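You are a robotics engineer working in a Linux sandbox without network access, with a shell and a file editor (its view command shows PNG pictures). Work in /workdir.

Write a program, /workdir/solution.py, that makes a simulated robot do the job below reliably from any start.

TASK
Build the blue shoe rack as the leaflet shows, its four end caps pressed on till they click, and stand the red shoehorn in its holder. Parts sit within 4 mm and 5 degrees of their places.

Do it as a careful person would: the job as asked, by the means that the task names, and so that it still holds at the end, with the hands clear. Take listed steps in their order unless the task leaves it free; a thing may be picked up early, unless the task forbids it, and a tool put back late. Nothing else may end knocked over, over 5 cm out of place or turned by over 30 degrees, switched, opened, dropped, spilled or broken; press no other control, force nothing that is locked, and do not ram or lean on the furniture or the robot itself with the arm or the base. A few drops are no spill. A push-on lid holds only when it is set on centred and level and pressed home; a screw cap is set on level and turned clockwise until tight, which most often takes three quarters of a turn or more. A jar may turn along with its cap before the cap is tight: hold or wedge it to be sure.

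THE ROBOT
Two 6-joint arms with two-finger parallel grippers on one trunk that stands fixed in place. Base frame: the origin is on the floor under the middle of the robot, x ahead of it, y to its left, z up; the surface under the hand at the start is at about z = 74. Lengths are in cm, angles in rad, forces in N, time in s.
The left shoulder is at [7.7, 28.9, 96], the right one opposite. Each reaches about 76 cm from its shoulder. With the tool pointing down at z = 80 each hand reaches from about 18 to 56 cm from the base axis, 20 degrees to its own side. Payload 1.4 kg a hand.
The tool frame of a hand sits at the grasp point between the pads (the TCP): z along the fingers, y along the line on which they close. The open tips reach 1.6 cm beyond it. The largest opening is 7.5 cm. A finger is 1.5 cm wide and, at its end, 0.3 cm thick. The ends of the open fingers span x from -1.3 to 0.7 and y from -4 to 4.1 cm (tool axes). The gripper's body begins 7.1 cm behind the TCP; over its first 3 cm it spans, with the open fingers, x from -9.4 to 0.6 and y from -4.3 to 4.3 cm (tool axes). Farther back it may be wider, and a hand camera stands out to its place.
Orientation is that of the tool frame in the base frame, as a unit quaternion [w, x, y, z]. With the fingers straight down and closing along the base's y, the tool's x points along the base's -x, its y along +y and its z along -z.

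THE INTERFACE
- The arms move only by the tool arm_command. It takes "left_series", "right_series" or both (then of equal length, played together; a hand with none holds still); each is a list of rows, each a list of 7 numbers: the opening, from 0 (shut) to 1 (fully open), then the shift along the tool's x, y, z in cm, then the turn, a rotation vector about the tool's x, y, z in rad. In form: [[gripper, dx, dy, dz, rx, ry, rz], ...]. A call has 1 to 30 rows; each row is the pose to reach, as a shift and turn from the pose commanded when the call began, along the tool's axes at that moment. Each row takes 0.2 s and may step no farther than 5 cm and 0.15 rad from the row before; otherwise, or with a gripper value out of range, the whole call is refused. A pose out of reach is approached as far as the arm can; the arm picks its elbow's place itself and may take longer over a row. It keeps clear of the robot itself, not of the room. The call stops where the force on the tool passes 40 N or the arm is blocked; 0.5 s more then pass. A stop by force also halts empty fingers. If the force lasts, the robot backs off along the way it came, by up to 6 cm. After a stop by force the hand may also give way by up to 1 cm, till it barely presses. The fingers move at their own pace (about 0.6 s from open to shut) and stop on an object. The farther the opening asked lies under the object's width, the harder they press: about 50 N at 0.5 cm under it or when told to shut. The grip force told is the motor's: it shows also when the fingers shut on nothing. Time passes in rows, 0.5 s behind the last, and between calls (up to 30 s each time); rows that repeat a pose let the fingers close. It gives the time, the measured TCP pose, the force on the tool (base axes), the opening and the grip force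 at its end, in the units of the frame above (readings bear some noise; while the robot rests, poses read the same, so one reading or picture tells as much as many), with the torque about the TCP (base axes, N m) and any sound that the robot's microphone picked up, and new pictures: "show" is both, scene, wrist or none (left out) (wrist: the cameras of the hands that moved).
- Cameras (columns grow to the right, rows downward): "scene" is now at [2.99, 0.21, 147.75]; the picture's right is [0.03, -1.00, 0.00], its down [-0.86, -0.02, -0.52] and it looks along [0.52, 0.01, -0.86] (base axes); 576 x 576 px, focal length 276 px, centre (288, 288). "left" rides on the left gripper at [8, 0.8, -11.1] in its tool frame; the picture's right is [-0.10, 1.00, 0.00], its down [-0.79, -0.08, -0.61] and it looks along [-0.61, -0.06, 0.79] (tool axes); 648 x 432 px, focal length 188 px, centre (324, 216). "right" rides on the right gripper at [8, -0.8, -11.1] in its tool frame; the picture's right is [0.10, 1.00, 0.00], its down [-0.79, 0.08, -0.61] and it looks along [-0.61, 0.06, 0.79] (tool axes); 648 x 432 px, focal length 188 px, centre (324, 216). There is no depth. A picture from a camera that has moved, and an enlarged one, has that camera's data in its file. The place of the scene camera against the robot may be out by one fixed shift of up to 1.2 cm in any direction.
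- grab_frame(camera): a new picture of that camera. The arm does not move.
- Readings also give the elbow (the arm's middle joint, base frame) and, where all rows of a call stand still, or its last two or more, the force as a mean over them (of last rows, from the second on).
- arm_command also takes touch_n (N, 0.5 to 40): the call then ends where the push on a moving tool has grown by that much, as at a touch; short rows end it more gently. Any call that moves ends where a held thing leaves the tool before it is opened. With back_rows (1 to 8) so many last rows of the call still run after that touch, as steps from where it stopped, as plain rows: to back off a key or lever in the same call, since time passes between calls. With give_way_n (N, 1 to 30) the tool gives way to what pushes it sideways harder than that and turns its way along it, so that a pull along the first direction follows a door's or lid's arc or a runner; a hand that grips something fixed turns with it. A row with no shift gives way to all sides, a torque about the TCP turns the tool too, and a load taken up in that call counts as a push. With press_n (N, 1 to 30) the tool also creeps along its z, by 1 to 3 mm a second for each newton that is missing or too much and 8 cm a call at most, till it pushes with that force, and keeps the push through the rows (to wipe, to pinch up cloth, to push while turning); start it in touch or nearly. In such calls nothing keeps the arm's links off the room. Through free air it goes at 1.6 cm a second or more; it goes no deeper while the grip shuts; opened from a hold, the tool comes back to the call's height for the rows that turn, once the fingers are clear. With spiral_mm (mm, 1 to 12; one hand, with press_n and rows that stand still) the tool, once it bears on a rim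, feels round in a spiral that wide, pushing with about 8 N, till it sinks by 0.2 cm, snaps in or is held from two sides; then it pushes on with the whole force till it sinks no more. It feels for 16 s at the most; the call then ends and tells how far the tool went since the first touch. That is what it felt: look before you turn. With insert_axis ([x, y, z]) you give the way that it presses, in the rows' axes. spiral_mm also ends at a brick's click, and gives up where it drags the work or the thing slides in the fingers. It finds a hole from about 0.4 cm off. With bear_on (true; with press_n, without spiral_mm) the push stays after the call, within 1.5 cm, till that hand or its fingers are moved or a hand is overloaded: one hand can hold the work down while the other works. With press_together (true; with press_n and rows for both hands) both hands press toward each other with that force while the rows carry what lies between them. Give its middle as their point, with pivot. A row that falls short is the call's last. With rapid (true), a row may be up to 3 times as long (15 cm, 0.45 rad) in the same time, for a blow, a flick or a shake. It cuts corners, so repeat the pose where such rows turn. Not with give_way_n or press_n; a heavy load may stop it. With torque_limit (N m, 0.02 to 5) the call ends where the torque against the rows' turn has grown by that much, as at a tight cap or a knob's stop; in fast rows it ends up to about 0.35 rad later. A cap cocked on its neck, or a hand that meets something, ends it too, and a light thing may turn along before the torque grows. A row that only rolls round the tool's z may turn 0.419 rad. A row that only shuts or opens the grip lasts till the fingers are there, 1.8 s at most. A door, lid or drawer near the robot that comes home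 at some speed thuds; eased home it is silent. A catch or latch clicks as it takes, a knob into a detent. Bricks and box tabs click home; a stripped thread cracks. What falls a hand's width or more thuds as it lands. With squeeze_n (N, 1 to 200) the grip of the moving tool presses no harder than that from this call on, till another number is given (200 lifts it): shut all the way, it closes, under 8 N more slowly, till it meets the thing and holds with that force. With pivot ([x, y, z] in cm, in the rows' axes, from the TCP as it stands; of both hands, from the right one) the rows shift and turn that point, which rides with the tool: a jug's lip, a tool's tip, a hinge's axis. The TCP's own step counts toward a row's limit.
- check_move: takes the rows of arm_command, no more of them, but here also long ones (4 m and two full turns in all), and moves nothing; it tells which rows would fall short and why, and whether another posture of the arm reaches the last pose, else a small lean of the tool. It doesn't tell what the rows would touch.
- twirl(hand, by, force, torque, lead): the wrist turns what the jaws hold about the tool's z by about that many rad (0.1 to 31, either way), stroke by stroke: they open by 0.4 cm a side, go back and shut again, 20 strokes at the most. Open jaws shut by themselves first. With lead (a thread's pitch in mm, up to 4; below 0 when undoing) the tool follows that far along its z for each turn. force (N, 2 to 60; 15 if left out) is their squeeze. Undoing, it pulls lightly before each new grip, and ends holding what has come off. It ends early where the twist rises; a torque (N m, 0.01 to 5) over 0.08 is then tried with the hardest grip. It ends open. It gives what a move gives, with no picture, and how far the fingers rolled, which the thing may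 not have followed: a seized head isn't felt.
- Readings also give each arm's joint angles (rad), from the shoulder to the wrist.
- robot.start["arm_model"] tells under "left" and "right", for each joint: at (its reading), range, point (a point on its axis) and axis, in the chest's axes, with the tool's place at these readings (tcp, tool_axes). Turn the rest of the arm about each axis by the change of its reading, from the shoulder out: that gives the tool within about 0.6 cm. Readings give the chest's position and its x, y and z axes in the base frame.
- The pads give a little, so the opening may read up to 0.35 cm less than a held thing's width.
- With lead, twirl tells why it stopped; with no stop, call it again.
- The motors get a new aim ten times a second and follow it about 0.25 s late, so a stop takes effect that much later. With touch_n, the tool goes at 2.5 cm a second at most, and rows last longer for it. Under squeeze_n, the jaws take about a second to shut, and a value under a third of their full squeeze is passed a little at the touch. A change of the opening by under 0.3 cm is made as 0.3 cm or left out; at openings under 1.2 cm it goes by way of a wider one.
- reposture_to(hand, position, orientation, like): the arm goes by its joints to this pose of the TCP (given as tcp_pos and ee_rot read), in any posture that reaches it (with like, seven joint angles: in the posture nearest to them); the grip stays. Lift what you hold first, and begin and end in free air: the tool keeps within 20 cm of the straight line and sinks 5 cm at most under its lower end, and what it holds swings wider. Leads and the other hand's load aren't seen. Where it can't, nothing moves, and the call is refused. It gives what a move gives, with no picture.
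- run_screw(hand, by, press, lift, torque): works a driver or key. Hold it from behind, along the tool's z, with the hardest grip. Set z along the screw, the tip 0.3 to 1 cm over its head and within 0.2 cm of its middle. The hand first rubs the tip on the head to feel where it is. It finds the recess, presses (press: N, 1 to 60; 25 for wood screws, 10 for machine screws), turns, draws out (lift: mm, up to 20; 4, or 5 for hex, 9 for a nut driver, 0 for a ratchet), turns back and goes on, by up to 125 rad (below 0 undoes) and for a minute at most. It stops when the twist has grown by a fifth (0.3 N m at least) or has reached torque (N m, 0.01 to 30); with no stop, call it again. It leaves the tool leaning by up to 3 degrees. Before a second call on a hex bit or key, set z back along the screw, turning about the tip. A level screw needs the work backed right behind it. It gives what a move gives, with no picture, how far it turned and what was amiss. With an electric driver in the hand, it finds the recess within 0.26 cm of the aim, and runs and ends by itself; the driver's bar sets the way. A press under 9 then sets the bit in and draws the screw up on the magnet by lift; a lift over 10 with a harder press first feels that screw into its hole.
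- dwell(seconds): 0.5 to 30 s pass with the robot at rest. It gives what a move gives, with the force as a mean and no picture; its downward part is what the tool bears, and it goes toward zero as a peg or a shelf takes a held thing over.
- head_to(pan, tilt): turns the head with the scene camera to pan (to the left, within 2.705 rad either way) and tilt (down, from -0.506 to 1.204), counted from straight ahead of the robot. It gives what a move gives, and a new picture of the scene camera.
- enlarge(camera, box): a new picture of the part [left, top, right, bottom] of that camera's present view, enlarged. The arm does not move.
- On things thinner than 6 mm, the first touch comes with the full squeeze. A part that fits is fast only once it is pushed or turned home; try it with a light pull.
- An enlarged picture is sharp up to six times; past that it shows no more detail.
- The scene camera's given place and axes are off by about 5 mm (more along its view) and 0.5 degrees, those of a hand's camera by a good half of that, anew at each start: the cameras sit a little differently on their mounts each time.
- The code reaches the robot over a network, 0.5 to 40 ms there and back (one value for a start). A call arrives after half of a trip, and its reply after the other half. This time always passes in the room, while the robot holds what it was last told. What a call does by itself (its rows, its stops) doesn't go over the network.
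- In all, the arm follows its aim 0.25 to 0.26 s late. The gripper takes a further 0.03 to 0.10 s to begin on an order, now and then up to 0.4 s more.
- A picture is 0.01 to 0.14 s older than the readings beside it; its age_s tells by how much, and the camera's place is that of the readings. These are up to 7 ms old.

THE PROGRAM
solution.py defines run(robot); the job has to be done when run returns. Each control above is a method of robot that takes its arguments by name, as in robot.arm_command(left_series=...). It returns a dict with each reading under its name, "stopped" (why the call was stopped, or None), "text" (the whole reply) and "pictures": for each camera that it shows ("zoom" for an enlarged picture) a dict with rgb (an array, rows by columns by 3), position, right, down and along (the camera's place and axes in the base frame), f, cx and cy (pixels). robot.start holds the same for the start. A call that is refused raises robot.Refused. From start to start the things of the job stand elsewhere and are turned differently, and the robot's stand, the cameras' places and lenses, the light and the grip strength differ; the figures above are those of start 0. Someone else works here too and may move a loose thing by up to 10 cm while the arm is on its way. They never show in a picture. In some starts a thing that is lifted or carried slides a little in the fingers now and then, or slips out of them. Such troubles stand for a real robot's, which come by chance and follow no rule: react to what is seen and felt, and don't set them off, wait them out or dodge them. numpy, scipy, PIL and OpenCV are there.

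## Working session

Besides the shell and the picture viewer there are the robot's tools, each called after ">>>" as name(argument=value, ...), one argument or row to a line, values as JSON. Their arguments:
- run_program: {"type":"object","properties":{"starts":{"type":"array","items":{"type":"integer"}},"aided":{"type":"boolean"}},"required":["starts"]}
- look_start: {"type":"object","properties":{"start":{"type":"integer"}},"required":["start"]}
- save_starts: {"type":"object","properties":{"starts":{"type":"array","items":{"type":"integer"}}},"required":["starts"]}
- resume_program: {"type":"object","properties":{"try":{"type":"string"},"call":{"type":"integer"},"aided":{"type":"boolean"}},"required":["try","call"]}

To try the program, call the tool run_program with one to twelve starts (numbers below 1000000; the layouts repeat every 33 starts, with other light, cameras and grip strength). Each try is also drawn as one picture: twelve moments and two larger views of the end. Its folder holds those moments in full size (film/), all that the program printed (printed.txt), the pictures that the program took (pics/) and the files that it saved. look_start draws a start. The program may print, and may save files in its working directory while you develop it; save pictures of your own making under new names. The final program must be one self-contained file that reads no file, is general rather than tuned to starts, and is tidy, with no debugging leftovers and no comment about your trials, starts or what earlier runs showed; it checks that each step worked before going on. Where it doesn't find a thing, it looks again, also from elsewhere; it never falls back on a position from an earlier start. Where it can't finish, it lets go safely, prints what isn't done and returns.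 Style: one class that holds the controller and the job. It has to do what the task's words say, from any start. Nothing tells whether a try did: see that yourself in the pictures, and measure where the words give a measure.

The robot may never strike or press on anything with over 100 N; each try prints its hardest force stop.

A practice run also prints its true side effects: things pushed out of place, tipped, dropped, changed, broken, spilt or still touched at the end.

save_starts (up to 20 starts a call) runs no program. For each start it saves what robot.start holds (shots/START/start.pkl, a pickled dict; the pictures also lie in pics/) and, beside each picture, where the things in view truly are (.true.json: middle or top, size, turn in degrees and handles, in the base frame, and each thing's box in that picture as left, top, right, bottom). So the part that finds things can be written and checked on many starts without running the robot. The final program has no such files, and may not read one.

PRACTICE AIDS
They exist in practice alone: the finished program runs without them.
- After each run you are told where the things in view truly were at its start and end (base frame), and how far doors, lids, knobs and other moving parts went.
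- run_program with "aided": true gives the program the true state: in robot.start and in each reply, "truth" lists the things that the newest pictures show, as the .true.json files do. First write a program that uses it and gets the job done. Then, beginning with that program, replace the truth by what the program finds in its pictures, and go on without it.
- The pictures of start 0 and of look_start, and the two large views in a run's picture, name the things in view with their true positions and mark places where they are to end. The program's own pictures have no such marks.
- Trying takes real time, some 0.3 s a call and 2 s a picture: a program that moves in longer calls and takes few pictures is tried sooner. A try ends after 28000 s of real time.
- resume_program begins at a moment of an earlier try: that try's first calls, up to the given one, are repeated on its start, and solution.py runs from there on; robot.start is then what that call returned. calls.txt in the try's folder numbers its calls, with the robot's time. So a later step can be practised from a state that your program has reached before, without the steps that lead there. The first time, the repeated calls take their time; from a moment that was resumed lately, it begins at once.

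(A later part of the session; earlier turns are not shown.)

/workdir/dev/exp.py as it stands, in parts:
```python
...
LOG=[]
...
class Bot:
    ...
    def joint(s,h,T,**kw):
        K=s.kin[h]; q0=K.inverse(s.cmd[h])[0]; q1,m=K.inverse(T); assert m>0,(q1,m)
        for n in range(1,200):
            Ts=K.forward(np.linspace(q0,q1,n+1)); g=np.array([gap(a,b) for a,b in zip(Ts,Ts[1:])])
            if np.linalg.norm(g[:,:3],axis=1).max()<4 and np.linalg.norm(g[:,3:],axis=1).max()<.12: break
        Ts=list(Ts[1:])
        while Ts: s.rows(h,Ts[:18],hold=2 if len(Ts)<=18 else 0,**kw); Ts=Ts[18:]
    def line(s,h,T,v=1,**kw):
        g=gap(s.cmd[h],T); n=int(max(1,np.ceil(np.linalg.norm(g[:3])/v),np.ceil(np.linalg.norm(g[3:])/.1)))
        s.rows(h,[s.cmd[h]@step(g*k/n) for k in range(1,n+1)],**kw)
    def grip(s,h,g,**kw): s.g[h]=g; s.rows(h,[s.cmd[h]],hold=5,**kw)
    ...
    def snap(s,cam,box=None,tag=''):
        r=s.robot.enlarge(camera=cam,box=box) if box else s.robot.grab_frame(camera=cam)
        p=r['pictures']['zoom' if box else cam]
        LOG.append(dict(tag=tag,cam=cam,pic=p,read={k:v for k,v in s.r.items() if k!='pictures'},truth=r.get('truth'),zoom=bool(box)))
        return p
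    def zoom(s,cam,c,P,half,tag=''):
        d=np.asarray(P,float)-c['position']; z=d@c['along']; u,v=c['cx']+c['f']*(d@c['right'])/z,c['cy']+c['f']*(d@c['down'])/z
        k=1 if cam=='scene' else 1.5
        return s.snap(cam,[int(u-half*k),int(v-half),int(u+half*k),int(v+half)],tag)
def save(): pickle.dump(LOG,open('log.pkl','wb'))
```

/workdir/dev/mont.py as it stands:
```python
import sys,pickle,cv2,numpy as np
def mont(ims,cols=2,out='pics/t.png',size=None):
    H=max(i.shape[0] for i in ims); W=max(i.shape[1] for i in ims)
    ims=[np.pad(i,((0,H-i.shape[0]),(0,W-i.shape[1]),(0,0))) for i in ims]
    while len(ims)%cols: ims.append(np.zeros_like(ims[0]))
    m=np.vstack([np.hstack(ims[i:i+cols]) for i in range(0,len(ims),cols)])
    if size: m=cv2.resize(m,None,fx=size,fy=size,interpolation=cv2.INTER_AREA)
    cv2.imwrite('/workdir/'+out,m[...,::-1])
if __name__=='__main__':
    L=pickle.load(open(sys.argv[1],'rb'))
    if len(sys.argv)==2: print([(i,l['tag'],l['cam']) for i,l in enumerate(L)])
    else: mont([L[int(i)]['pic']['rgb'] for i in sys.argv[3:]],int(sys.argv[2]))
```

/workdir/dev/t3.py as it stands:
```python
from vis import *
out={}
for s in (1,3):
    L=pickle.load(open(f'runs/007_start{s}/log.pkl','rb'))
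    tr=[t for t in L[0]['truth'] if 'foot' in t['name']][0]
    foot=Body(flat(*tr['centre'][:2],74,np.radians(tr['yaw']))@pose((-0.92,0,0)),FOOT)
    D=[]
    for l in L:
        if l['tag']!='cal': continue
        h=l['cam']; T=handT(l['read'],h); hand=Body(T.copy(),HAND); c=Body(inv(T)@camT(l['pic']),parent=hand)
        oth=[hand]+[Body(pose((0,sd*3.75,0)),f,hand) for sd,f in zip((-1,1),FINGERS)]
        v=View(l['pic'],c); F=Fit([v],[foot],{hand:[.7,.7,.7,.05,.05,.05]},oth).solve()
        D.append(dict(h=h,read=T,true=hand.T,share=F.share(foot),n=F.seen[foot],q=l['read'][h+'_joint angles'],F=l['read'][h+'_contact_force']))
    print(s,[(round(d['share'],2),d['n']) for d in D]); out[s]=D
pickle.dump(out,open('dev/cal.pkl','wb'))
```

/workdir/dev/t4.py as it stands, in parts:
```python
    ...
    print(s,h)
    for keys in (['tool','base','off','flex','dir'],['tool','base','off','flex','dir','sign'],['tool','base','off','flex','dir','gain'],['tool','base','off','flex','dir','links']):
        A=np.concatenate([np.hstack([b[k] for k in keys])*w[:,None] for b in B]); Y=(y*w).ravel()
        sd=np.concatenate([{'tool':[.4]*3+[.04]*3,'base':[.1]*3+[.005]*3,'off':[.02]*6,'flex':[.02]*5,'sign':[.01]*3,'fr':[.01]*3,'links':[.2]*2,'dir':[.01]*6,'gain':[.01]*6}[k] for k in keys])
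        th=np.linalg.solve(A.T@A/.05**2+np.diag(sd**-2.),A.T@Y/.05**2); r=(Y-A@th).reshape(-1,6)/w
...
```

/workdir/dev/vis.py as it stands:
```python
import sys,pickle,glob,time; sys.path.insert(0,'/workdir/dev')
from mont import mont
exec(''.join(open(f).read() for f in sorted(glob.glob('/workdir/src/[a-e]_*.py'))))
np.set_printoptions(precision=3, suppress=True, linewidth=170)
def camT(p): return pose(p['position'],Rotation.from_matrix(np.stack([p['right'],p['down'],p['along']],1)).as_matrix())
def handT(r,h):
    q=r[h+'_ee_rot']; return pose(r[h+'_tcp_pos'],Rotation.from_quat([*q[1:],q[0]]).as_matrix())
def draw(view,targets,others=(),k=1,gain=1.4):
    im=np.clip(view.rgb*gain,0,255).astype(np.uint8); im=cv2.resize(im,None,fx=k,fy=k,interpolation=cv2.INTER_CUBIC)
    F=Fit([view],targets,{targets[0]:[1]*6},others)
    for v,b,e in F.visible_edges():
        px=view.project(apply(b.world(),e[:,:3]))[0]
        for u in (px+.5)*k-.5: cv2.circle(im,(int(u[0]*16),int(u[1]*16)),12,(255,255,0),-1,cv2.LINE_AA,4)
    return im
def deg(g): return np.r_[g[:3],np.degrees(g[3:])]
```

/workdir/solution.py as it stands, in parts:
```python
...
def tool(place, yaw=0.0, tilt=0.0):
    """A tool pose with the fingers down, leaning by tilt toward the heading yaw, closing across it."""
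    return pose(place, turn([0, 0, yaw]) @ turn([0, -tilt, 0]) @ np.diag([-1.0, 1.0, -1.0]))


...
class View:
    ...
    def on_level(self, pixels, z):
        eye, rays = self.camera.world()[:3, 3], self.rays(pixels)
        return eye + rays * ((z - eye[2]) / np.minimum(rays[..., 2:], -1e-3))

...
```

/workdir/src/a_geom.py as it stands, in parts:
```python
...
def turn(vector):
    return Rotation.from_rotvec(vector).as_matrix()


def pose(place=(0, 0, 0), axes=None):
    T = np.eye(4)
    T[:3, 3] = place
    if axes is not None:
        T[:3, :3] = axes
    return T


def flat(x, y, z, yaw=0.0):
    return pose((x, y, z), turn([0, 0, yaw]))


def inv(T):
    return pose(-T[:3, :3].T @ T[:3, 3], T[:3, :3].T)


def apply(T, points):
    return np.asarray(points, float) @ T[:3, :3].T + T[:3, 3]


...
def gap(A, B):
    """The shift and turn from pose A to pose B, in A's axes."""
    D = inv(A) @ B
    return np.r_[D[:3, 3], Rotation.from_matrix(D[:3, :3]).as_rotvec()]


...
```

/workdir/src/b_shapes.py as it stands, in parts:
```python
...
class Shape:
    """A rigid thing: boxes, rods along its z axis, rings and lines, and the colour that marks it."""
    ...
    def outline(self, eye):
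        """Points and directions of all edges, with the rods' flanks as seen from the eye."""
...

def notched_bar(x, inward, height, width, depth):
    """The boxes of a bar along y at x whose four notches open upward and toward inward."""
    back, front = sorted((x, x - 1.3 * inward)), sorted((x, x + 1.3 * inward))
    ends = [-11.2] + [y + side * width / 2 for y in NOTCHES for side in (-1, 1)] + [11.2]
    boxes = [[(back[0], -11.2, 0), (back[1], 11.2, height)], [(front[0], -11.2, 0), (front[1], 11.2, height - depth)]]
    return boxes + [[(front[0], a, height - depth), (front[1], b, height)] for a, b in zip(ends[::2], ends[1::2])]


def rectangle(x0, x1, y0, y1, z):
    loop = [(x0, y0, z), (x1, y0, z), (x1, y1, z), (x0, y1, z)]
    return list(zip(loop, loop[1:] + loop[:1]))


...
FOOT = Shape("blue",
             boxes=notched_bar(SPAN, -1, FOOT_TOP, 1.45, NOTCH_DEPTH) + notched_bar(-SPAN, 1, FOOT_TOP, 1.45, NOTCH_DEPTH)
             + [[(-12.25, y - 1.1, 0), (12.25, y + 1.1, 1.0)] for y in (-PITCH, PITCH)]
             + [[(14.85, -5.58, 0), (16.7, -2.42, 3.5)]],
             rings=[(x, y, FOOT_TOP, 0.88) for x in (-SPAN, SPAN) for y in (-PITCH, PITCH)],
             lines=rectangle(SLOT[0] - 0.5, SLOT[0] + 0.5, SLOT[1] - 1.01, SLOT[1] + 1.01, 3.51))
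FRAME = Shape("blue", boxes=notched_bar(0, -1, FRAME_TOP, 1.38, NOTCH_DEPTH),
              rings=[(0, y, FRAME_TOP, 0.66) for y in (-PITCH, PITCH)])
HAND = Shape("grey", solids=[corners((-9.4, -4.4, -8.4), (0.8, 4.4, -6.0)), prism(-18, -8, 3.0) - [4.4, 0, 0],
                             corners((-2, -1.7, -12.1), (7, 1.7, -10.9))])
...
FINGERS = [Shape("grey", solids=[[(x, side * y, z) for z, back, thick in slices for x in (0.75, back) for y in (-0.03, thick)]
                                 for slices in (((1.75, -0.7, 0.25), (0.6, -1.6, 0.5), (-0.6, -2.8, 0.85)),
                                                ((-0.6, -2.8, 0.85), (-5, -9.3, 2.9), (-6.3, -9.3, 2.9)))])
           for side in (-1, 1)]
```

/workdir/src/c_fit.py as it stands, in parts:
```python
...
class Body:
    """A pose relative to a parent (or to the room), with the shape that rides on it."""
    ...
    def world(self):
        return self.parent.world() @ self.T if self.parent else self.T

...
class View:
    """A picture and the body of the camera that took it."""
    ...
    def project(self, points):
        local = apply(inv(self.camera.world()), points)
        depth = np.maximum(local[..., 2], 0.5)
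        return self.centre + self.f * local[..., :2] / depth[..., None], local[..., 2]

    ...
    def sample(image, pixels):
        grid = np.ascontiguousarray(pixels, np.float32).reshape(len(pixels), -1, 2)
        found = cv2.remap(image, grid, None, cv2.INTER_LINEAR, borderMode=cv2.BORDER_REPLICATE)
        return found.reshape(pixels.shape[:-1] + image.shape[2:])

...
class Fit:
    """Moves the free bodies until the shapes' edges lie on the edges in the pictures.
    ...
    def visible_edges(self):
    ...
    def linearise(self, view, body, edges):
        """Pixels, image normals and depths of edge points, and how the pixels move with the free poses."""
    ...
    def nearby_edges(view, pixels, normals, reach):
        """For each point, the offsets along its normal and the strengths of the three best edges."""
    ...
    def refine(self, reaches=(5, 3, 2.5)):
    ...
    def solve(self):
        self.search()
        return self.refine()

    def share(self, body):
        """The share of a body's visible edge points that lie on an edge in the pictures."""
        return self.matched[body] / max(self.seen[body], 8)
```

```bash
cd /workdir; cat > dev/dims.py <<'E'
from vis import *
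from scipy.spatial import cKDTree
def tune(make,P,items,iters=4,fixed=(),reach=3,sd=.3):
    """items: (view, body, free, others); body.shape is replaced"""
    names=[k for k in P if k not in fixed]
    for it in range(iters):
        S=make(**P); Sp=[make(**{**P,k:P[k]+.002}) for k in names]
        H=np.eye(len(names))/sd**2; g=np.zeros(len(names)); sh=[]
        for v,b,free,oth in items: b.shape=S
        for v,b,free,oth in items:
            F=Fit([v],[b],free,oth).refine((3,2)); sh.append(F.share(b))
            for _,_,e in F.visible_edges():
                px,n,d,M=F.linearise(v,b,e); J=np.einsum('ni,nik->nk',n,M); eye=apply(inv(b.world()),v.camera.world()[:3,3])
                cols=[]
                for s in Sp:
                    o=s.outline(eye); dist,i=cKDTree(o[:,:3]).query(e[:,:3])
                    cols.append(np.where(dist<.02,((v.project(apply(b.world(),o[i,:3]))[0]-px)*n).sum(1)/.002,0))
                Jp=np.stack(cols,1); sc=v.f/d; wide=np.ceil(max(reach,.15*np.median(sc)))
                w,st=Fit.nearby_edges(v,px,n,wide); noise=np.hypot(.4,.025*sc)
                W=np.clip((st-.015)/.05,0,1)*(st/(st[:,:1]+1e-9))/(1+(w/(noise[:,None]*(4 if it<2 else 2)))**2)**2
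                k=W.argmax(1); r=w[np.arange(len(k)),k]; W=W.max(1)/noise**2
                A=np.linalg.inv(J.T@(J*W[:,None])+np.diag(F.spread**-2.)); C=Jp.T@(J*W[:,None])
                H+=Jp.T@(Jp*W[:,None])-C@A@C.T; g+=Jp.T@(W*r)-C@A@(J.T@(W*r))
        d=np.linalg.solve(H,g)
        for k,x in zip(names,d): P[k]+=x
        print(it,round(np.mean(sh),3),{k:round(float(P[k]),3) for k in names},flush=True)
    return P
def bar(x,inward,h,w,dep,hw,back,L,n1,n2):
    N=(-n2,-n1,n1,n2); bk,fr=sorted((x-back*inward,x-hw*inward)),sorted((x-back*inward,x+hw*inward))
    ends=[-L]+[y+s*w/2 for y in N for s in(-1,1)]+[L]
    return [[(bk[0],-L,0),(bk[1],L,h)],[(fr[0],-L,0),(fr[1],L,h-dep)]]+[[(fr[0],a,h-dep),(fr[1],b,h)] for a,b in zip(ends[::2],ends[1::2])]
def gripper(T,pic,w=7.5):
    hand=Body(T.copy(),HAND); c=Body(inv(T)@camT(pic),parent=hand)
    return hand,View(pic,c),[hand]+[Body(pose((0,sd*w/2,0)),f,hand) for sd,f in zip((-1,1),FINGERS)]
if __name__=='__main__':
    def foot(span,pitch,h,w,dep,hw,back,L,n1,n2,cy,cw,ch,cz,h0,h1,hx,hz,r,sx,sy,sw,sl):
        return Shape('blue',boxes=bar(span,-1,h,w,dep,hw,back,L,n1,n2)+bar(-span,1,h,w,dep,hw,back,L,n1,n2)+[[(hw-span,y-cw,cz),(span-hw,y+cw,ch)] for y in(-cy,cy)]+[[(span+hw,h0,0),(hx,h1,hz)]],
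            rings=[(x,y,h,r) for x in(-span,span) for y in(-pitch,pitch)],lines=rectangle(sx-sw,sx+sw,sy-sl,sy+sl,hz+.01))
    P=dict(span=13.55,pitch=9.83,h=3.6,w=1.45,dep=1.3,hw=1.3,back=0.,L=11.2,n1=2.01,n2=6.02,cy=9.83,cw=1.1,ch=1.2,cz=0.,h0=-5.58,h1=-2.42,hx=16.7,hz=3.5,r=.88,sx=15.8,sy=-4.,sw=.5,sl=1.01)
    out=pickle.load(open('dev/cal.pkl','rb')); items=[]; fitems=[]
    for s in(1,3):
        L=pickle.load(open(f'runs/007_start{s}/log.pkl','rb')); tr=[t for t in L[0]['truth'] if 'foot' in t['name']][0]
        b=Body(flat(*tr['centre'][:2],74,np.radians(tr['yaw']))@pose((-0.92,0,0)),FOOT)
        for l,d in list(zip([l for l in L if l['tag']=='cal'],out[s]))[::3]:
            hand,v,oth=gripper(d['read'],l['pic']); hand.T=d['true'].copy(); items.append((v,b,{hand:[1,1,1,.1,.1,.1]},oth))
        for l in L[:3]:
            c=Body(camT(l['pic'])); v=View(l['pic'],c); Fit([v],[b],{c:[1,1,1,.01,.01,.01]}).solve(); items.append((v,b,{c:[1,1,1,.01,.01,.01]},[]))
    L=pickle.load(open('runs/005_start3/log.pkl','rb'))
    for i,zs in((8,(9,10)),(11,(12,13))):
        hand,v,oth=gripper(handT(L[i]['read'],'right'),L[i]['pic']); Fit([v],[b],{hand:[.7]*3+[.05]*3},oth).solve()
        for z in zs:
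            c=Body(v.camera.world()); items.append((View(L[z]['pic'],c),b,{c:[.05]*3+[.003]*3},[]))
    tune(foot,P,items,6,fixed=('L',))
    def frame(pitch,h,w,dep,hw,back,L,n1,n2,r): return Shape('blue',boxes=bar(0,-1,h,w,dep,hw,back,L,n1,n2),rings=[(0,y,h,r) for y in(-pitch,pitch)])
    items=[]
    for i,T in((3,flat(58.5,-2.6,74,np.radians(175))),(4,flat(52.7,-23.1,74,np.radians(91))),(1,flat(52.7,-23.1,74,np.radians(91))),(16,flat(58.5,-2.6,74,np.radians(175))),(18,flat(52.7,-23.1,74,np.radians(91)))):
        c=Body(camT(L[i]['pic'])); v=View(L[i]['pic'],c); b=Body(T,FRAME); k=.01 if i<5 else .05
        F=Fit([v],[b],{c:[1,1,1,k,k,k]}).solve(); print(F.share(b)); items.append((v,b,{c:[1,1,1,k,k,k]},[]))
    tune(frame,dict(pitch=9.83,h=2.6,w=1.38,dep=1.3,hw=1.3,back=0.,L=11.2,n1=2.01,n2=6.02,r=.66),items,4,fixed=('L',))
E
python3 dev/dims.py
```

```text
0 0.847 {'span': 13.553, 'pitch': 9.841, 'h': 3.46, 'w': 1.426, 'dep': 1.29, 'hw': 1.286, 'back': 0.015, 'n1': 2.008, 'n2': 6.024, 'cy': 9.833, 'cw': 1.065, 'ch': 1.024, 'cz': -0.003, 'h0': -5.6, 'h1': -2.435, 'hx': 16.713, 'hz': 3.452, 'r': 0.838, 'sx': 15.809, 'sy': -4.007, 'sw': 0.471, 'sl': 0.97}
1 0.947 {'span': 13.554, 'pitch': 9.841, 'h': 3.448, 'w': 1.418, 'dep': 1.283, 'hw': 1.283, 'back': 0.019, 'n1': 2.007, 'n2': 6.024, 'cy': 9.832, 'cw': 1.062, 'ch': 1.008, 'cz': 0.005, 'h0': -5.603, 'h1': -2.444, 'hx': 16.717, 'hz': 3.465, 'r': 0.825, 'sx': 15.81, 'sy': -4.018, 'sw': 0.463, 'sl': 0.967}
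2 0.945 {'span': 13.553, 'pitch': 9.84, 'h': 3.444, 'w': 1.414, 'dep': 1.279, 'hw': 1.283, 'back': 0.019, 'n1': 2.007, 'n2': 6.024, 'cy': 9.832, 'cw': 1.063, 'ch': 1.004, 'cz': 0.008, 'h0': -5.602, 'h1': -2.447, 'hx': 16.718, 'hz': 3.464, 'r': 0.821, 'sx': 15.81, 'sy': -4.02, 'sw': 0.458, 'sl': 0.966}
3 0.941 {'span': 13.554, 'pitch': 9.84, 'h': 3.445, 'w': 1.413, 'dep': 1.279, 'hw': 1.282, 'back': 0.02, 'n1': 2.008, 'n2': 6.024, 'cy': 9.833, 'cw': 1.064, 'ch': 1.004, 'cz': 0.011, 'h0': -5.6, 'h1': -2.447, 'hx': 16.724, 'hz': 3.465, 'r': 0.82, 'sx': 15.812, 'sy': -4.02, 'sw': 0.457, 'sl': 0.966}
4 0.941 {'span': 13.553, 'pitch': 9.839, 'h': 3.445, 'w': 1.412, 'dep': 1.278, 'hw': 1.282, 'back': 0.02, 'n1': 2.008, 'n2': 6.024, 'cy': 9.833, 'cw': 1.064, 'ch': 1.004, 'cz': 0.011, 'h0': -5.599, 'h1': -2.447, 'hx': 16.725, 'hz': 3.464, 'r': 0.819, 'sx': 15.814, 'sy': -4.02, 'sw': 0.457, 'sl': 0.966}
5 0.946 {'span': 13.553, 'pitch': 9.839, 'h': 3.443, 'w': 1.411, 'dep': 1.276, 'hw': 1.282, 'back': 0.02, 'n1': 2.008, 'n2': 6.024, 'cy': 9.833, 'cw': 1.064, 'ch': 1.002, 'cz': 0.01, 'h0': -5.599, 'h1': -2.446, 'hx': 16.725, 'hz': 3.461, 'r': 0.818, 'sx': 15.813, 'sy': -4.02, 'sw': 0.457, 'sl': 0.966}
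0.9945652173913043
1.0
1.0
0.9881656804733728
0.8951048951048951
0 0.98 {'pitch': 9.807, 'h': 2.589, 'w': 1.379, 'dep': 1.286, 'hw': 1.294, 'back': 0.004, 'n1': 2.003, 'n2': 6.004, 'r': 0.646}
1 0.978 {'pitch': 9.806, 'h': 2.589, 'w': 1.379, 'dep': 1.286, 'hw': 1.294, 'back': 0.004, 'n1': 2.002, 'n2': 6.002, 'r': 0.645}
2 0.977 {'pitch': 9.806, 'h': 2.589, 'w': 1.38, 'dep': 1.285, 'hw': 1.294, 'back': 0.0, 'n1': 2.001, 'n2': 6.002, 'r': 0.645}
3 0.976 {'pitch': 9.806, 'h': 2.589, 'w': 1.381, 'dep': 1.285, 'hw': 1.294, 'back': 0.0, 'n1': 2.001, 'n2': 6.002, 'r': 0.645}
```

```bash
cd /workdir; python3 - <<'E'
s=open('src/b_shapes.py').read()
i=s.index('def notched_bar'); j=s.index('HAND = ')
s=s[:i]+'''def notched_bar(x, inward, size):
    """The boxes of a bar along y at x whose four notches open upward and toward inward."""
    half, length, height = size
    back, front = sorted((x, x - half * inward)), sorted((x, x + half * inward))
    ends = [-length] + [y + side * 0.7 for y in NOTCHES for side in (-1, 1)] + [length]
    floor = height - NOTCH_DEPTH
    boxes = [[(back[0], -length, 0), (back[1], length, height)], [(front[0], -length, 0), (front[1], length, floor)]]
    return boxes + [[(front[0], a, floor), (front[1], b, height)] for a, b in zip(ends[::2], ends[1::2])]


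def rectangle(x0, x1, y0, y1, z):
    loop = [(x0, y0, z), (x1, y0, z), (x1, y1, z), (x0, y1, z)]
    return list(zip(loop, loop[1:] + loop[:1]))


NOTCHES = (-6.0, -2.0, 2.0, 6.0)
SPAN, PITCH = 13.5, 9.8
FOOT_TOP, FRAME_TOP, NOTCH_DEPTH = 3.44, 2.59, 1.28
POST_LENGTH, SHOULDER, RAIL_LENGTH, RAIL_RADIUS = 19.1, 15.0, 26.7, 0.65
SLOT = (15.75, -4.0)

FOOT = Shape("blue",
             boxes=notched_bar(SPAN, -1, (1.28, 11.16, FOOT_TOP)) + notched_bar(-SPAN, 1, (1.28, 11.16, FOOT_TOP))
             + [[(1.28 - SPAN, y - 1.06, 0), (SPAN - 1.28, y + 1.06, 1.0)] for y in (-PITCH, PITCH)]
             + [[(SPAN + 1.28, -5.57, 0), (16.66, -2.43, FOOT_TOP - 0.03)]],
             rings=[(x, y, FOOT_TOP, 0.83) for x in (-SPAN, SPAN) for y in (-PITCH, PITCH)],
             lines=rectangle(SLOT[0] - 0.46, SLOT[0] + 0.46, SLOT[1] - 0.96, SLOT[1] + 0.96, FOOT_TOP))
FRAME = Shape("blue", boxes=notched_bar(0, -1, (1.295, 11.2, FRAME_TOP)),
              rings=[(0, y, FRAME_TOP, 0.645) for y in (-PITCH, PITCH)])

'''+s[j:]
open('src/b_shapes.py','w').write(s)
s=open('dev/t4.py').read()
i=s.index("for keys in ("); j=s.index("):\n",i)
s=s[:i]+"for keys in (['tool','base','off'],['tool','base','off','flex'],['tool','base','off','flex','dir'],['tool','base','off','flex','dir','gain'],['tool','base','off','flex','dir','links']"+s[j:]
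open('dev/t4.py','w').write(s)
E
python3 dev/t3.py | cut -c1-200; python3 dev/t4.py
```

```text
1 [(0.92, 1396), (0.92, 1060), (0.93, 1100), (0.92, 1413), (0.95, 926), (0.89, 1255), (0.92, 1238), (0.93, 1080), (0.92, 1196), (0.92, 1008), (0.89, 1257), (0.92, 879), (0.93, 1213), (0.94, 767), (0.9
3 [(0.93, 942), (0.95, 965), (0.95, 1004), (0.95, 672), (0.93, 830), (0.97, 922), (0.94, 744), (0.9, 1122), (0.92, 1443), (0.96, 706), (0.95, 871), (0.94, 865), (0.91, 1233), (0.96, 605), (0.92, 1109)
1 left
   off [0.093 0.096 0.082 0.151 0.157 0.163] [-0.19  0.28  0.14  0.71  0.82 -0.13]
   flex [0.073 0.084 0.077 0.144 0.157 0.158] [ 0.04  0.11  0.85  0.7  -0.  ]
       tool [ 0.198  0.206  0.793 -0.228  0.149  0.034] off [-0.133 -0.7   -0.333  0.548  0.862 -0.139]
   dir [0.056 0.076 0.053 0.125 0.128 0.136] [-0.08 -0.08 -0.01 -0.03 -0.15 -0.12]
   gain [0.055 0.071 0.053 0.129 0.13  0.13 ] [ 0.19  0.16  0.18  0.27  0.22 -0.06]
   links [0.057 0.072 0.053 0.125 0.131 0.132] [7.61 2.32]
1 right
   off [0.145 0.125 0.08  0.183 0.177 0.172] [-0.64  1.98 -2.14  3.71  0.3  -0.82]
   flex [0.139 0.129 0.06  0.168 0.163 0.173] [-0.02  0.42 -0.02  1.12  0.  ]
       tool [-0.084 -0.031  0.115 -0.318 -0.007 -3.176] off [-0.606  2.299 -4.537  3.777  0.28  -0.814]
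   dir [0.125 0.124 0.055 0.16  0.162 0.168] [-0.05 -0.1  -0.06  0.   -0.05 -0.13]
   gain [0.118 0.096 0.057 0.152 0.166 0.22 ] [-0.97 -0.05 -0.09  0.26 -0.34  0.07]
   links [0.127 0.112 0.052 0.162 0.159 0.168] [-10.55  -4.8 ]
3 left
   off [0.072 0.096 0.073 0.192 0.158 0.127] [ 0.29  0.51  0.2  -0.11  1.3  -0.1 ]
   flex [0.067 0.093 0.072 0.191 0.139 0.118] [-0.01  0.02  0.59  0.29  0.  ]
       tool [-0.259  0.27   0.311 -0.106 -0.037 -0.215] off [ 0.289  0.67  -0.036 -0.329  1.287 -0.116]
   dir [0.074 0.082 0.052 0.184 0.122 0.122] [-0.06 -0.1  -0.03 -0.03 -0.06 -0.05]
   gain [0.074 0.081 0.05  0.181 0.12  0.118] [-0.07 -0.34 -0.04 -0.13  0.11 -0.12]
   links [0.074 0.082 0.052 0.184 0.121 0.122] [-1.19  0.64]
3 right
   off [0.061 0.083 0.055 0.169 0.223 0.151] [-0.57  0.73 -0.12  1.74  1.28  0.71]
   flex [0.059 0.076 0.052 0.182 0.143 0.133] [ 0.01 -0.12  0.88  1.18 -0.  ]
       tool [-0.091  0.168 -0.095  0.052  0.155  2.415] off [-0.558  0.588  0.316  1.839  1.299  0.71 ]
   dir [0.057 0.071 0.048 0.174 0.135 0.115] [-0.08 -0.07 -0.    0.   -0.06 -0.05]
   gain [0.055 0.07  0.05  0.175 0.137 0.125] [-0.14 -0.2   0.09  0.11 -0.07 -0.06]
   links [0.056 0.071 0.05  0.168 0.134 0.114] [4.53 1.03]
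```

```bash
cd /workdir; cat > dev/t5.py <<'E'
from dims import *
out=pickle.load(open('dev/cal.pkl','rb'))
for s in(1,3):
    L=pickle.load(open(f'runs/007_start{s}/log.pkl','rb')); tr=[t for t in L[0]['truth'] if 'foot' in t['name']][0]
    b=Body(flat(*tr['centre'][:2],74,np.radians(tr['yaw']))@pose((-0.92,0,0)),FOOT)
    for h in('left','right'):
        H=np.zeros((5,5)); g=np.zeros(5)
        for l,d in zip([l for l in L if l['tag']=='cal'],out[s]):
            if d['h']!=h: continue
            hand,v,oth=gripper(d['read'],l['pic']); hand.T=d['true'].copy(); F=Fit([v],[b],{hand:[1,1,1,.1,.1,.1]},oth)
            for _,_,e in F.visible_edges():
                px,n,dd,M=F.linearise(v,b,e); J=np.einsum('ni,nik->nk',n,M); u=px-v.centre; rad=(u*n).sum(1); r2=(u**2).sum(1)/v.f**2
                Jp=np.stack([rad,rad*r2,n[:,0],n[:,1],u[:,0]*n[:,0]],1)
                w,st=Fit.nearby_edges(v,px,n,2); r=w[:,0]; W=(st[:,0]>.06)/(1+(r/.7)**2)**2
                A=np.linalg.inv(J.T@(J*W[:,None])); C=Jp.T@(J*W[:,None])
                H+=Jp.T@(Jp*W[:,None])-C@A@C.T; g+=Jp.T@(W*r)-C@A@(J.T@(W*r))
        print(s,h,np.linalg.solve(H,g)*[100,100,1,1,100],np.sqrt(np.diag(np.linalg.inv(H)))*.3*[100,100,1,1,100])
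E
python3 dev/t5.py; sed -i "s/'base':\[.1\]\*3+\[.005\]\*3/'base':[.5]*3+[.02]*3/; s/'off':\[.02\]\*6/'off':[.04]*6/" dev/t4.py; python3 dev/t4.py | grep -v -e links
```

```text
1 left [-0.144  0.028 -0.008  0.539  0.247] [0.041 0.011 0.028 0.106 0.035]
1 right [-0.309  0.039  0.05   1.357  0.568] [0.042 0.011 0.029 0.099 0.032]
3 left [-0.204 -0.007 -0.032  0.648  0.253] [0.049 0.014 0.031 0.112 0.036]
3 right [-0.348 -0.07   0.053  0.475  0.24 ] [0.042 0.012 0.03  0.105 0.03 ]
1 left
   off [0.095 0.093 0.082 0.155 0.158 0.156] [-0.19  0.29  0.17  0.88  0.75 -0.28]
   flex [0.074 0.081 0.075 0.146 0.154 0.149] [ 0.06  0.06  0.86  0.77 -0.  ]
       tool [ 0.199  0.2    0.767 -0.269  0.124 -0.211] off [-0.116 -1.073  0.157  0.738  0.822 -0.293]
   dir [0.053 0.076 0.052 0.124 0.123 0.13 ] [-0.07 -0.08 -0.01 -0.04 -0.15 -0.12]
   gain [0.054 0.07  0.053 0.128 0.131 0.118] [ 0.33  0.23  0.04  0.02  0.2  -0.06]
1 right
   off [0.137 0.118 0.082 0.204 0.167 0.151] [-0.69  2.56 -2.14  4.03  0.32 -1.98]
   flex [0.134 0.12  0.064 0.181 0.149 0.151] [-0.01  0.45 -0.2   1.28  0.  ]
       tool [-0.112  0.032  0.029 -0.336 -0.04  -2.06 ] off [-0.665  2.838 -4.682  4.109  0.285 -1.979]
   dir [0.123 0.117 0.056 0.168 0.139 0.146] [-0.04 -0.1  -0.08 -0.02 -0.07 -0.11]
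   gain [0.116 0.097 0.05  0.154 0.14  0.181] [-0.77  0.71 -0.21 -0.07 -0.39  0.07]
3 left
   off [0.074 0.093 0.072 0.186 0.166 0.119] [ 0.31  0.71  0.2  -0.06  1.27 -0.22]
   flex [0.07  0.09  0.071 0.186 0.129 0.111] [-0.01  0.01  0.6   0.63  0.  ]
       tool [-0.26   0.255  0.338 -0.12  -0.027 -0.405] off [ 0.321  0.983  0.115 -0.316  1.256 -0.238]
   dir [0.075 0.078 0.053 0.184 0.111 0.109] [-0.06 -0.1  -0.03 -0.02 -0.05 -0.05]
   gain [0.075 0.078 0.051 0.182 0.11  0.107] [-0.05 -0.35 -0.07 -0.15  0.02 -0.09]
3 right
   off [0.061 0.08  0.055 0.157 0.212 0.146] [-0.52  1.01 -0.09  1.84  1.23  1.71]
   flex [0.057 0.073 0.054 0.162 0.109 0.129] [ 0.02 -0.16  0.9   1.38 -0.  ]
       tool [-0.098  0.096 -0.095  0.066  0.136  1.463] off [-0.501  0.786  0.596  1.934  1.26   1.704]
   dir [0.055 0.071 0.048 0.151 0.097 0.107] [-0.06 -0.09 -0.03 -0.02 -0.06 -0.05]
   gain [0.055 0.07  0.049 0.149 0.094 0.098] [ 0.14 -0.16 -0.02 -0.15 -0.15 -0.06]
```

```bash
cd /workdir
cat > dev/t6.py <<'E'
from dims import *
L=pickle.load(open('runs/005_start3/log.pkl','rb'))
foot=Body(flat(37.3,-3.9,74,np.radians(-84))@pose((-0.92,0,0)),FOOT)
fr=[Body(flat(52.7,-23.1,74,np.radians(91)),FRAME),Body(flat(58.5,-2.6,74,np.radians(175)),FRAME)]
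cam=Body(camT(L[0]['pic'])); V=[View(L[i]['pic'],cam) for i in range(7)]
Fit(V[:1],[foot],{cam:[1,1,1,.01,.01,.01]}).solve()
F=Fit(V[:5],[foot]+fr,{cam:[1,1,1,.01,.01,.01],foot:[0,0,0,0,0,.01],fr[0]:[.1,.1,0,0,0,.01],fr[1]:[.1,.1,0,0,0,.01]}).refine(); print(deg(gap(camT(L[0]['pic']),cam.T)))
W={}
for i,zs in((17,(18,)),(19,(20,)),(8,()),(11,())):
    hand,v,oth=gripper(handT(L[i]['read'],'right'),L[i]['pic']); F=Fit([v],[foot]+fr,{hand:[.7]*3+[.05]*3},oth).solve(); print([F.share(b) for b in F.targets]); W[i]=(v,hand,oth)
    for z in zs: W[z]=(View(L[z]['pic'],v.camera),hand,oth)
def rect(v,T,xr,yr,k):
    X,Y=np.meshgrid(np.arange(xr[0],xr[1],1/k),np.arange(yr[1],yr[0],-1/k))
    im=np.clip(View.sample(v.rgb,v.project(apply(T,np.stack([X,Y,0*X],-1)))[0])*1.5,0,255).astype(np.uint8)
    for x in range(xr[0],xr[1]+1):
        for y in range(yr[0],yr[1]+1): cv2.circle(im,((x-xr[0])*k,(yr[1]-y)*k),3 if x%5==0 and y%5==0 else 1,(255,255,0),-1)
    return im
if __name__=='__main__':
    a=rect(V[6],flat(49.95,31.95,76,np.radians(-1)),(-15,15),(-15,15),30)
    S=flat(53.8,-30.8,74,np.radians(-11))
    side=S@pose((0,0,0),turn([np.pi/2,0,0]))
    b=rect(V[5],side,(-14,14),(0,21),30)
    c=rect(W[8][0],side,(-14,0),(0,21),30)
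    mont([a,b,c],3,size=.75)
E
python3 dev/t6.py
```

```text
[0.374 0.433 1.25  0.155 0.112 0.084]
[0.9358490566037736, 0.8292682926829268, 0.9558011049723757]
[0.9607843137254902, 0.8068965517241379, 0.984472049689441]
[0.9401148482362592, 0.9746835443037974, 0.9423076923076923]
[0.9381003201707577, 0.9207650273224044, 0.375]
```

View /workdir/pics/t.png

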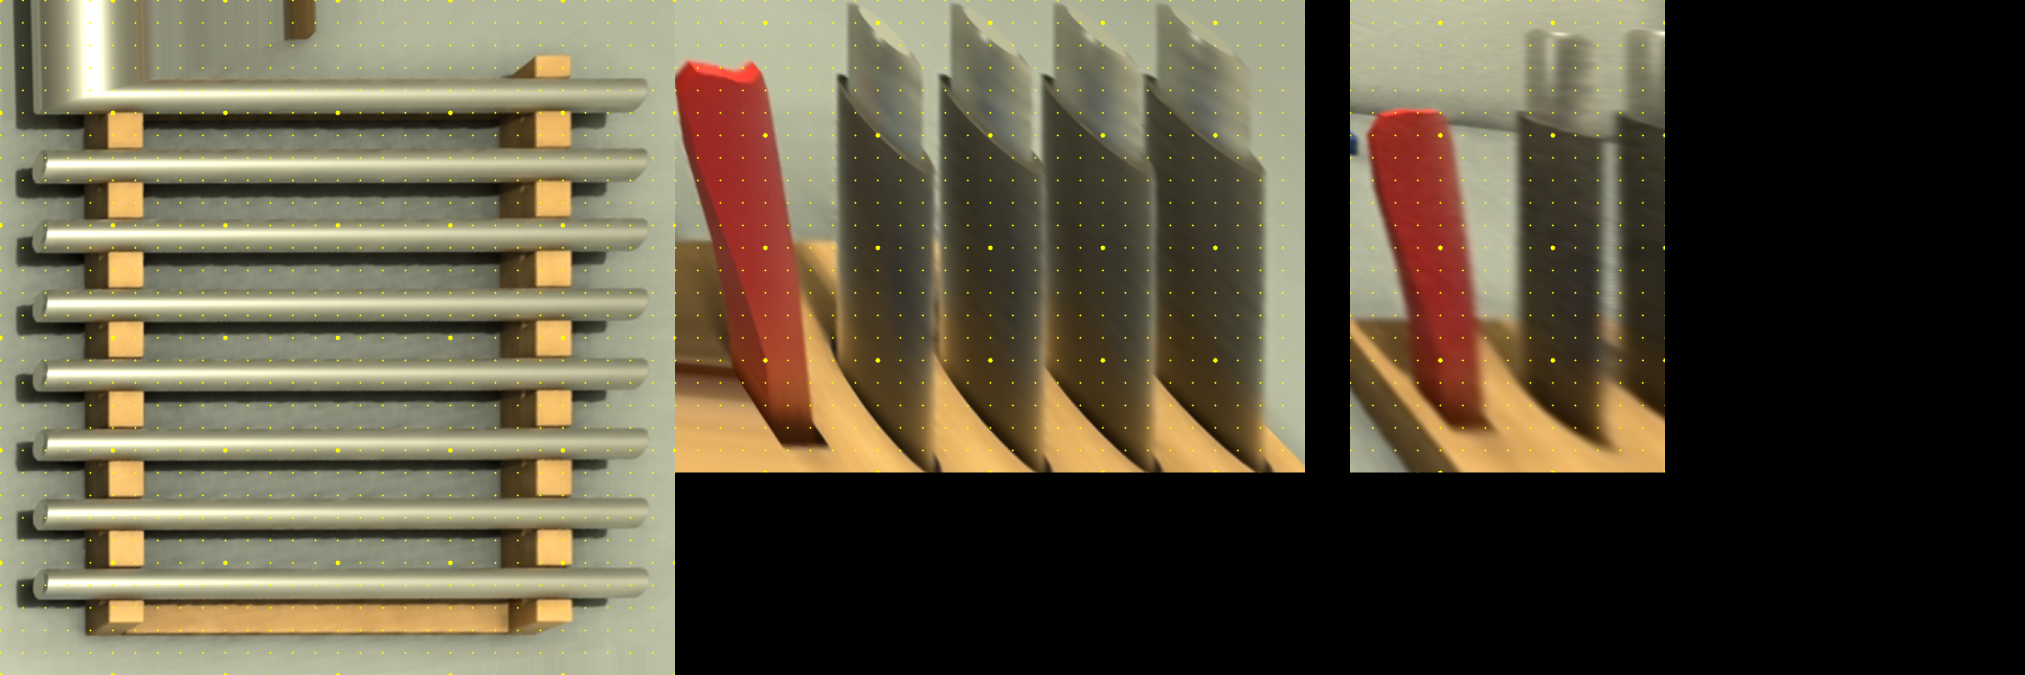

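```bash
cd /workdir; python3 - <<'E'
import sys; sys.path.insert(0,'dev')
from t6 import *
print(V[5].on_level(np.array([[1840-1296,355],[1438-1296,130]]),75))
v=W[8][0]; print(v.on_level(np.array([[103,118],[108,166]]),75))
E
cat src/[a-d]_*.py dev/exp.py > solution.py; cat >> solution.py <<'E'
def run(robot):
    b=Bot(robot); h='left'
    b.joint(h,tool([44,30,92],0,0.2)); b.snap(h,tag='tray')
    b.joint(h,tool([49,22,82],0,0.2)); c=b.snap(h,tag='tray'); b.zoom(h,c,[42,22,76],70,'tray')
    b.joint(h,tool([40,20,95],-.5,0.4)); b.joint(h,tool([40,-6,92],-1.1,0.85)); c=b.snap(h,tag='stand'); b.zoom(h,c,[46,-30,84],60,'stand'); b.zoom(h,c,[54,-30,84],70,'stand')
    h='right'
    b.joint(h,tool([33,-38,98],0,0.1)); b.joint(h,tool([36,-36,81],0,0.1)); c=b.snap(h,tag='cap');  b.zoom(h,c,[36.5,-36,75],45,'cap'); print(LOG[-1]['truth'][-3:])
    b.joint(h,tool([33,-38,98],0,0.1))
    R=lambda p:tool(p,-0.19,0.3)
    b.joint(h,R([44.3,-29.5,97])); b.line(h,R([44.3,-29.7,87.5])); b.grip(h,0); b.line(h,R([44.3,-29.7,95]))
    c=b.snap('left',tag='horn'); b.zoom('left',c,[44.3,-29.7,89],60,'horn'); b.zoom('left',c,[44.3,-29.7,85],36,'horn')
    c=b.snap(h,tag='horn'); b.zoom(h,c,[44.3,-29.7,89],80,'horn')
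    save()
E
```

```text
[0.374 0.433 1.25  0.155 0.112 0.084]
[0.9358490566037736, 0.8292682926829268, 0.9558011049723757]
[0.9607843137254902, 0.8068965517241379, 0.984472049689441]
[0.9401148482362592, 0.9746835443037974, 0.9423076923076923]
[0.9381003201707577, 0.9207650273224044, 0.375]
[[ 58.402 -48.606  75.   ]
 [ 74.544 -29.364  75.   ]]
[[ 37.544 -39.168  75.   ]
 [ 43.637 -41.     75.   ]]
```

>>> run_program(
  starts=[3],
  aided=true,
)

```text
start 3: the program ran to its end; ended at 24 s after 24 calls; force stops 0; side effects: rack horn is still touched; picture: runs/008_start3/film.png
truly, at the start (base frame, cm): blue rack foot middle [37.3, -3.9, 75.8], turned -84.0 degrees; steel rail middle [50.1, 42.8, 76.0], turned -1.0 degrees; steel rail middle [50.1, 39.7, 76.0], turned -1.0 degrees; steel rail middle [50.0, 36.6, 76.0], turned -1.0 degrees; steel rail middle [50.0, 33.5, 76.0], turned -1.0 degrees; steel rail middle [49.9, 30.4, 76.0], turned -1.0 degrees; steel rail middle [49.9, 27.3, 76.0], turned -1.0 degrees; steel rail middle [49.9, 24.2, 76.0], turned -1.0 degrees; steel rail middle [49.8, 21.1, 76.0], turned -1.0 degrees; grey rack post middle [49.2, -29.9, 84.1], turned -101.0 degrees; grey rack post middle [53.8, -30.8, 84.1], turned -101.0 degrees; grey rack post middle [58.5, -31.7, 84.1], turned -101.0 degrees; grey rack post middle [63.1, -32.6, 84.1], turned -101.0 degrees; blue side frame middle [52.7, -23.1, 75.3], turned -89.0 degrees; blue side frame middle [58.5, -2.6, 75.3], turned -5.0 degrees; red shoehorn middle [44.5, -29.5, 82.1], turned -101.0 degrees
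truly, at the end (base frame, cm): blue rack foot middle [37.3, -3.9, 75.8], turned -84.0 degrees; steel rail middle [50.1, 42.8, 76.0], turned -1.0 degrees; steel rail middle [50.1, 39.7, 76.0], turned -1.0 degrees; steel rail middle [50.0, 36.6, 76.0], turned -1.0 degrees; steel rail middle [50.0, 33.5, 76.0], turned -1.0 degrees; steel rail middle [49.9, 30.4, 76.0], turned -1.0 degrees; steel rail middle [49.9, 27.3, 76.0], turned -1.0 degrees; steel rail middle [49.9, 24.2, 76.0], turned -1.0 degrees; steel rail middle [49.8, 21.1, 76.0], turned -1.0 degrees; grey rack post middle [49.2, -30.4, 84.2], turned -98.0 degrees; grey rack post middle [53.8, -31.1, 84.1], turned -99.0 degrees; grey rack post middle [58.5, -31.8, 84.1], turned -99.0 degrees; grey rack post middle [63.1, -32.5, 84.1], turned -99.0 degrees; blue side frame middle [52.7, -23.1, 75.3], turned -89.0 degrees; blue side frame middle [58.5, -2.6, 75.3], turned -5.0 degrees; red shoehorn middle [44.7, -29.8, 89.3], turned -103.0 degrees
[{'name': 'blue side frame', 'centre': [52.7, -23.1, 75.3], 'size': [2.6, 22.4, 2.6], 'yaw': -89.0, 'tilt': 0, 'foot_top_z': [74.0, 76.6]}, {'name': 'blue side frame', 'centre': [58.5, -2.6, 75.3], 'size': [2.6, 22.4, 2.6], 'yaw': -5.0, 'tilt': 0, 'foot_top_z': [74.0, 76.6]}, {'name': 'red shoehorn', 'centre': [44.7, -28.8, 82.1], 'size': [1.0, 3.9, 15.0], 'yaw': -101.0, 'tilt': 3, 'foot_top_z': [74.6, 89.6]}]
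```

```bash
cd /workdir; python3 dev/mont.py runs/008_start3/log.pkl;  python3 dev/mont.py runs/008_start3/log.pkl 3 1 2 4 7 9 12
```

```text
[(0, 'tray', 'left'), (1, 'tray', 'left'), (2, 'tray', 'left'), (3, 'stand', 'left'), (4, 'stand', 'left'), (5, 'stand', 'left'), (6, 'cap', 'right'), (7, 'cap', 'right'), (8, 'horn', 'left'), (9, 'horn', 'left'), (10, 'horn', 'left'), (11, 'horn', 'right'), (12, 'horn', 'right')]
```

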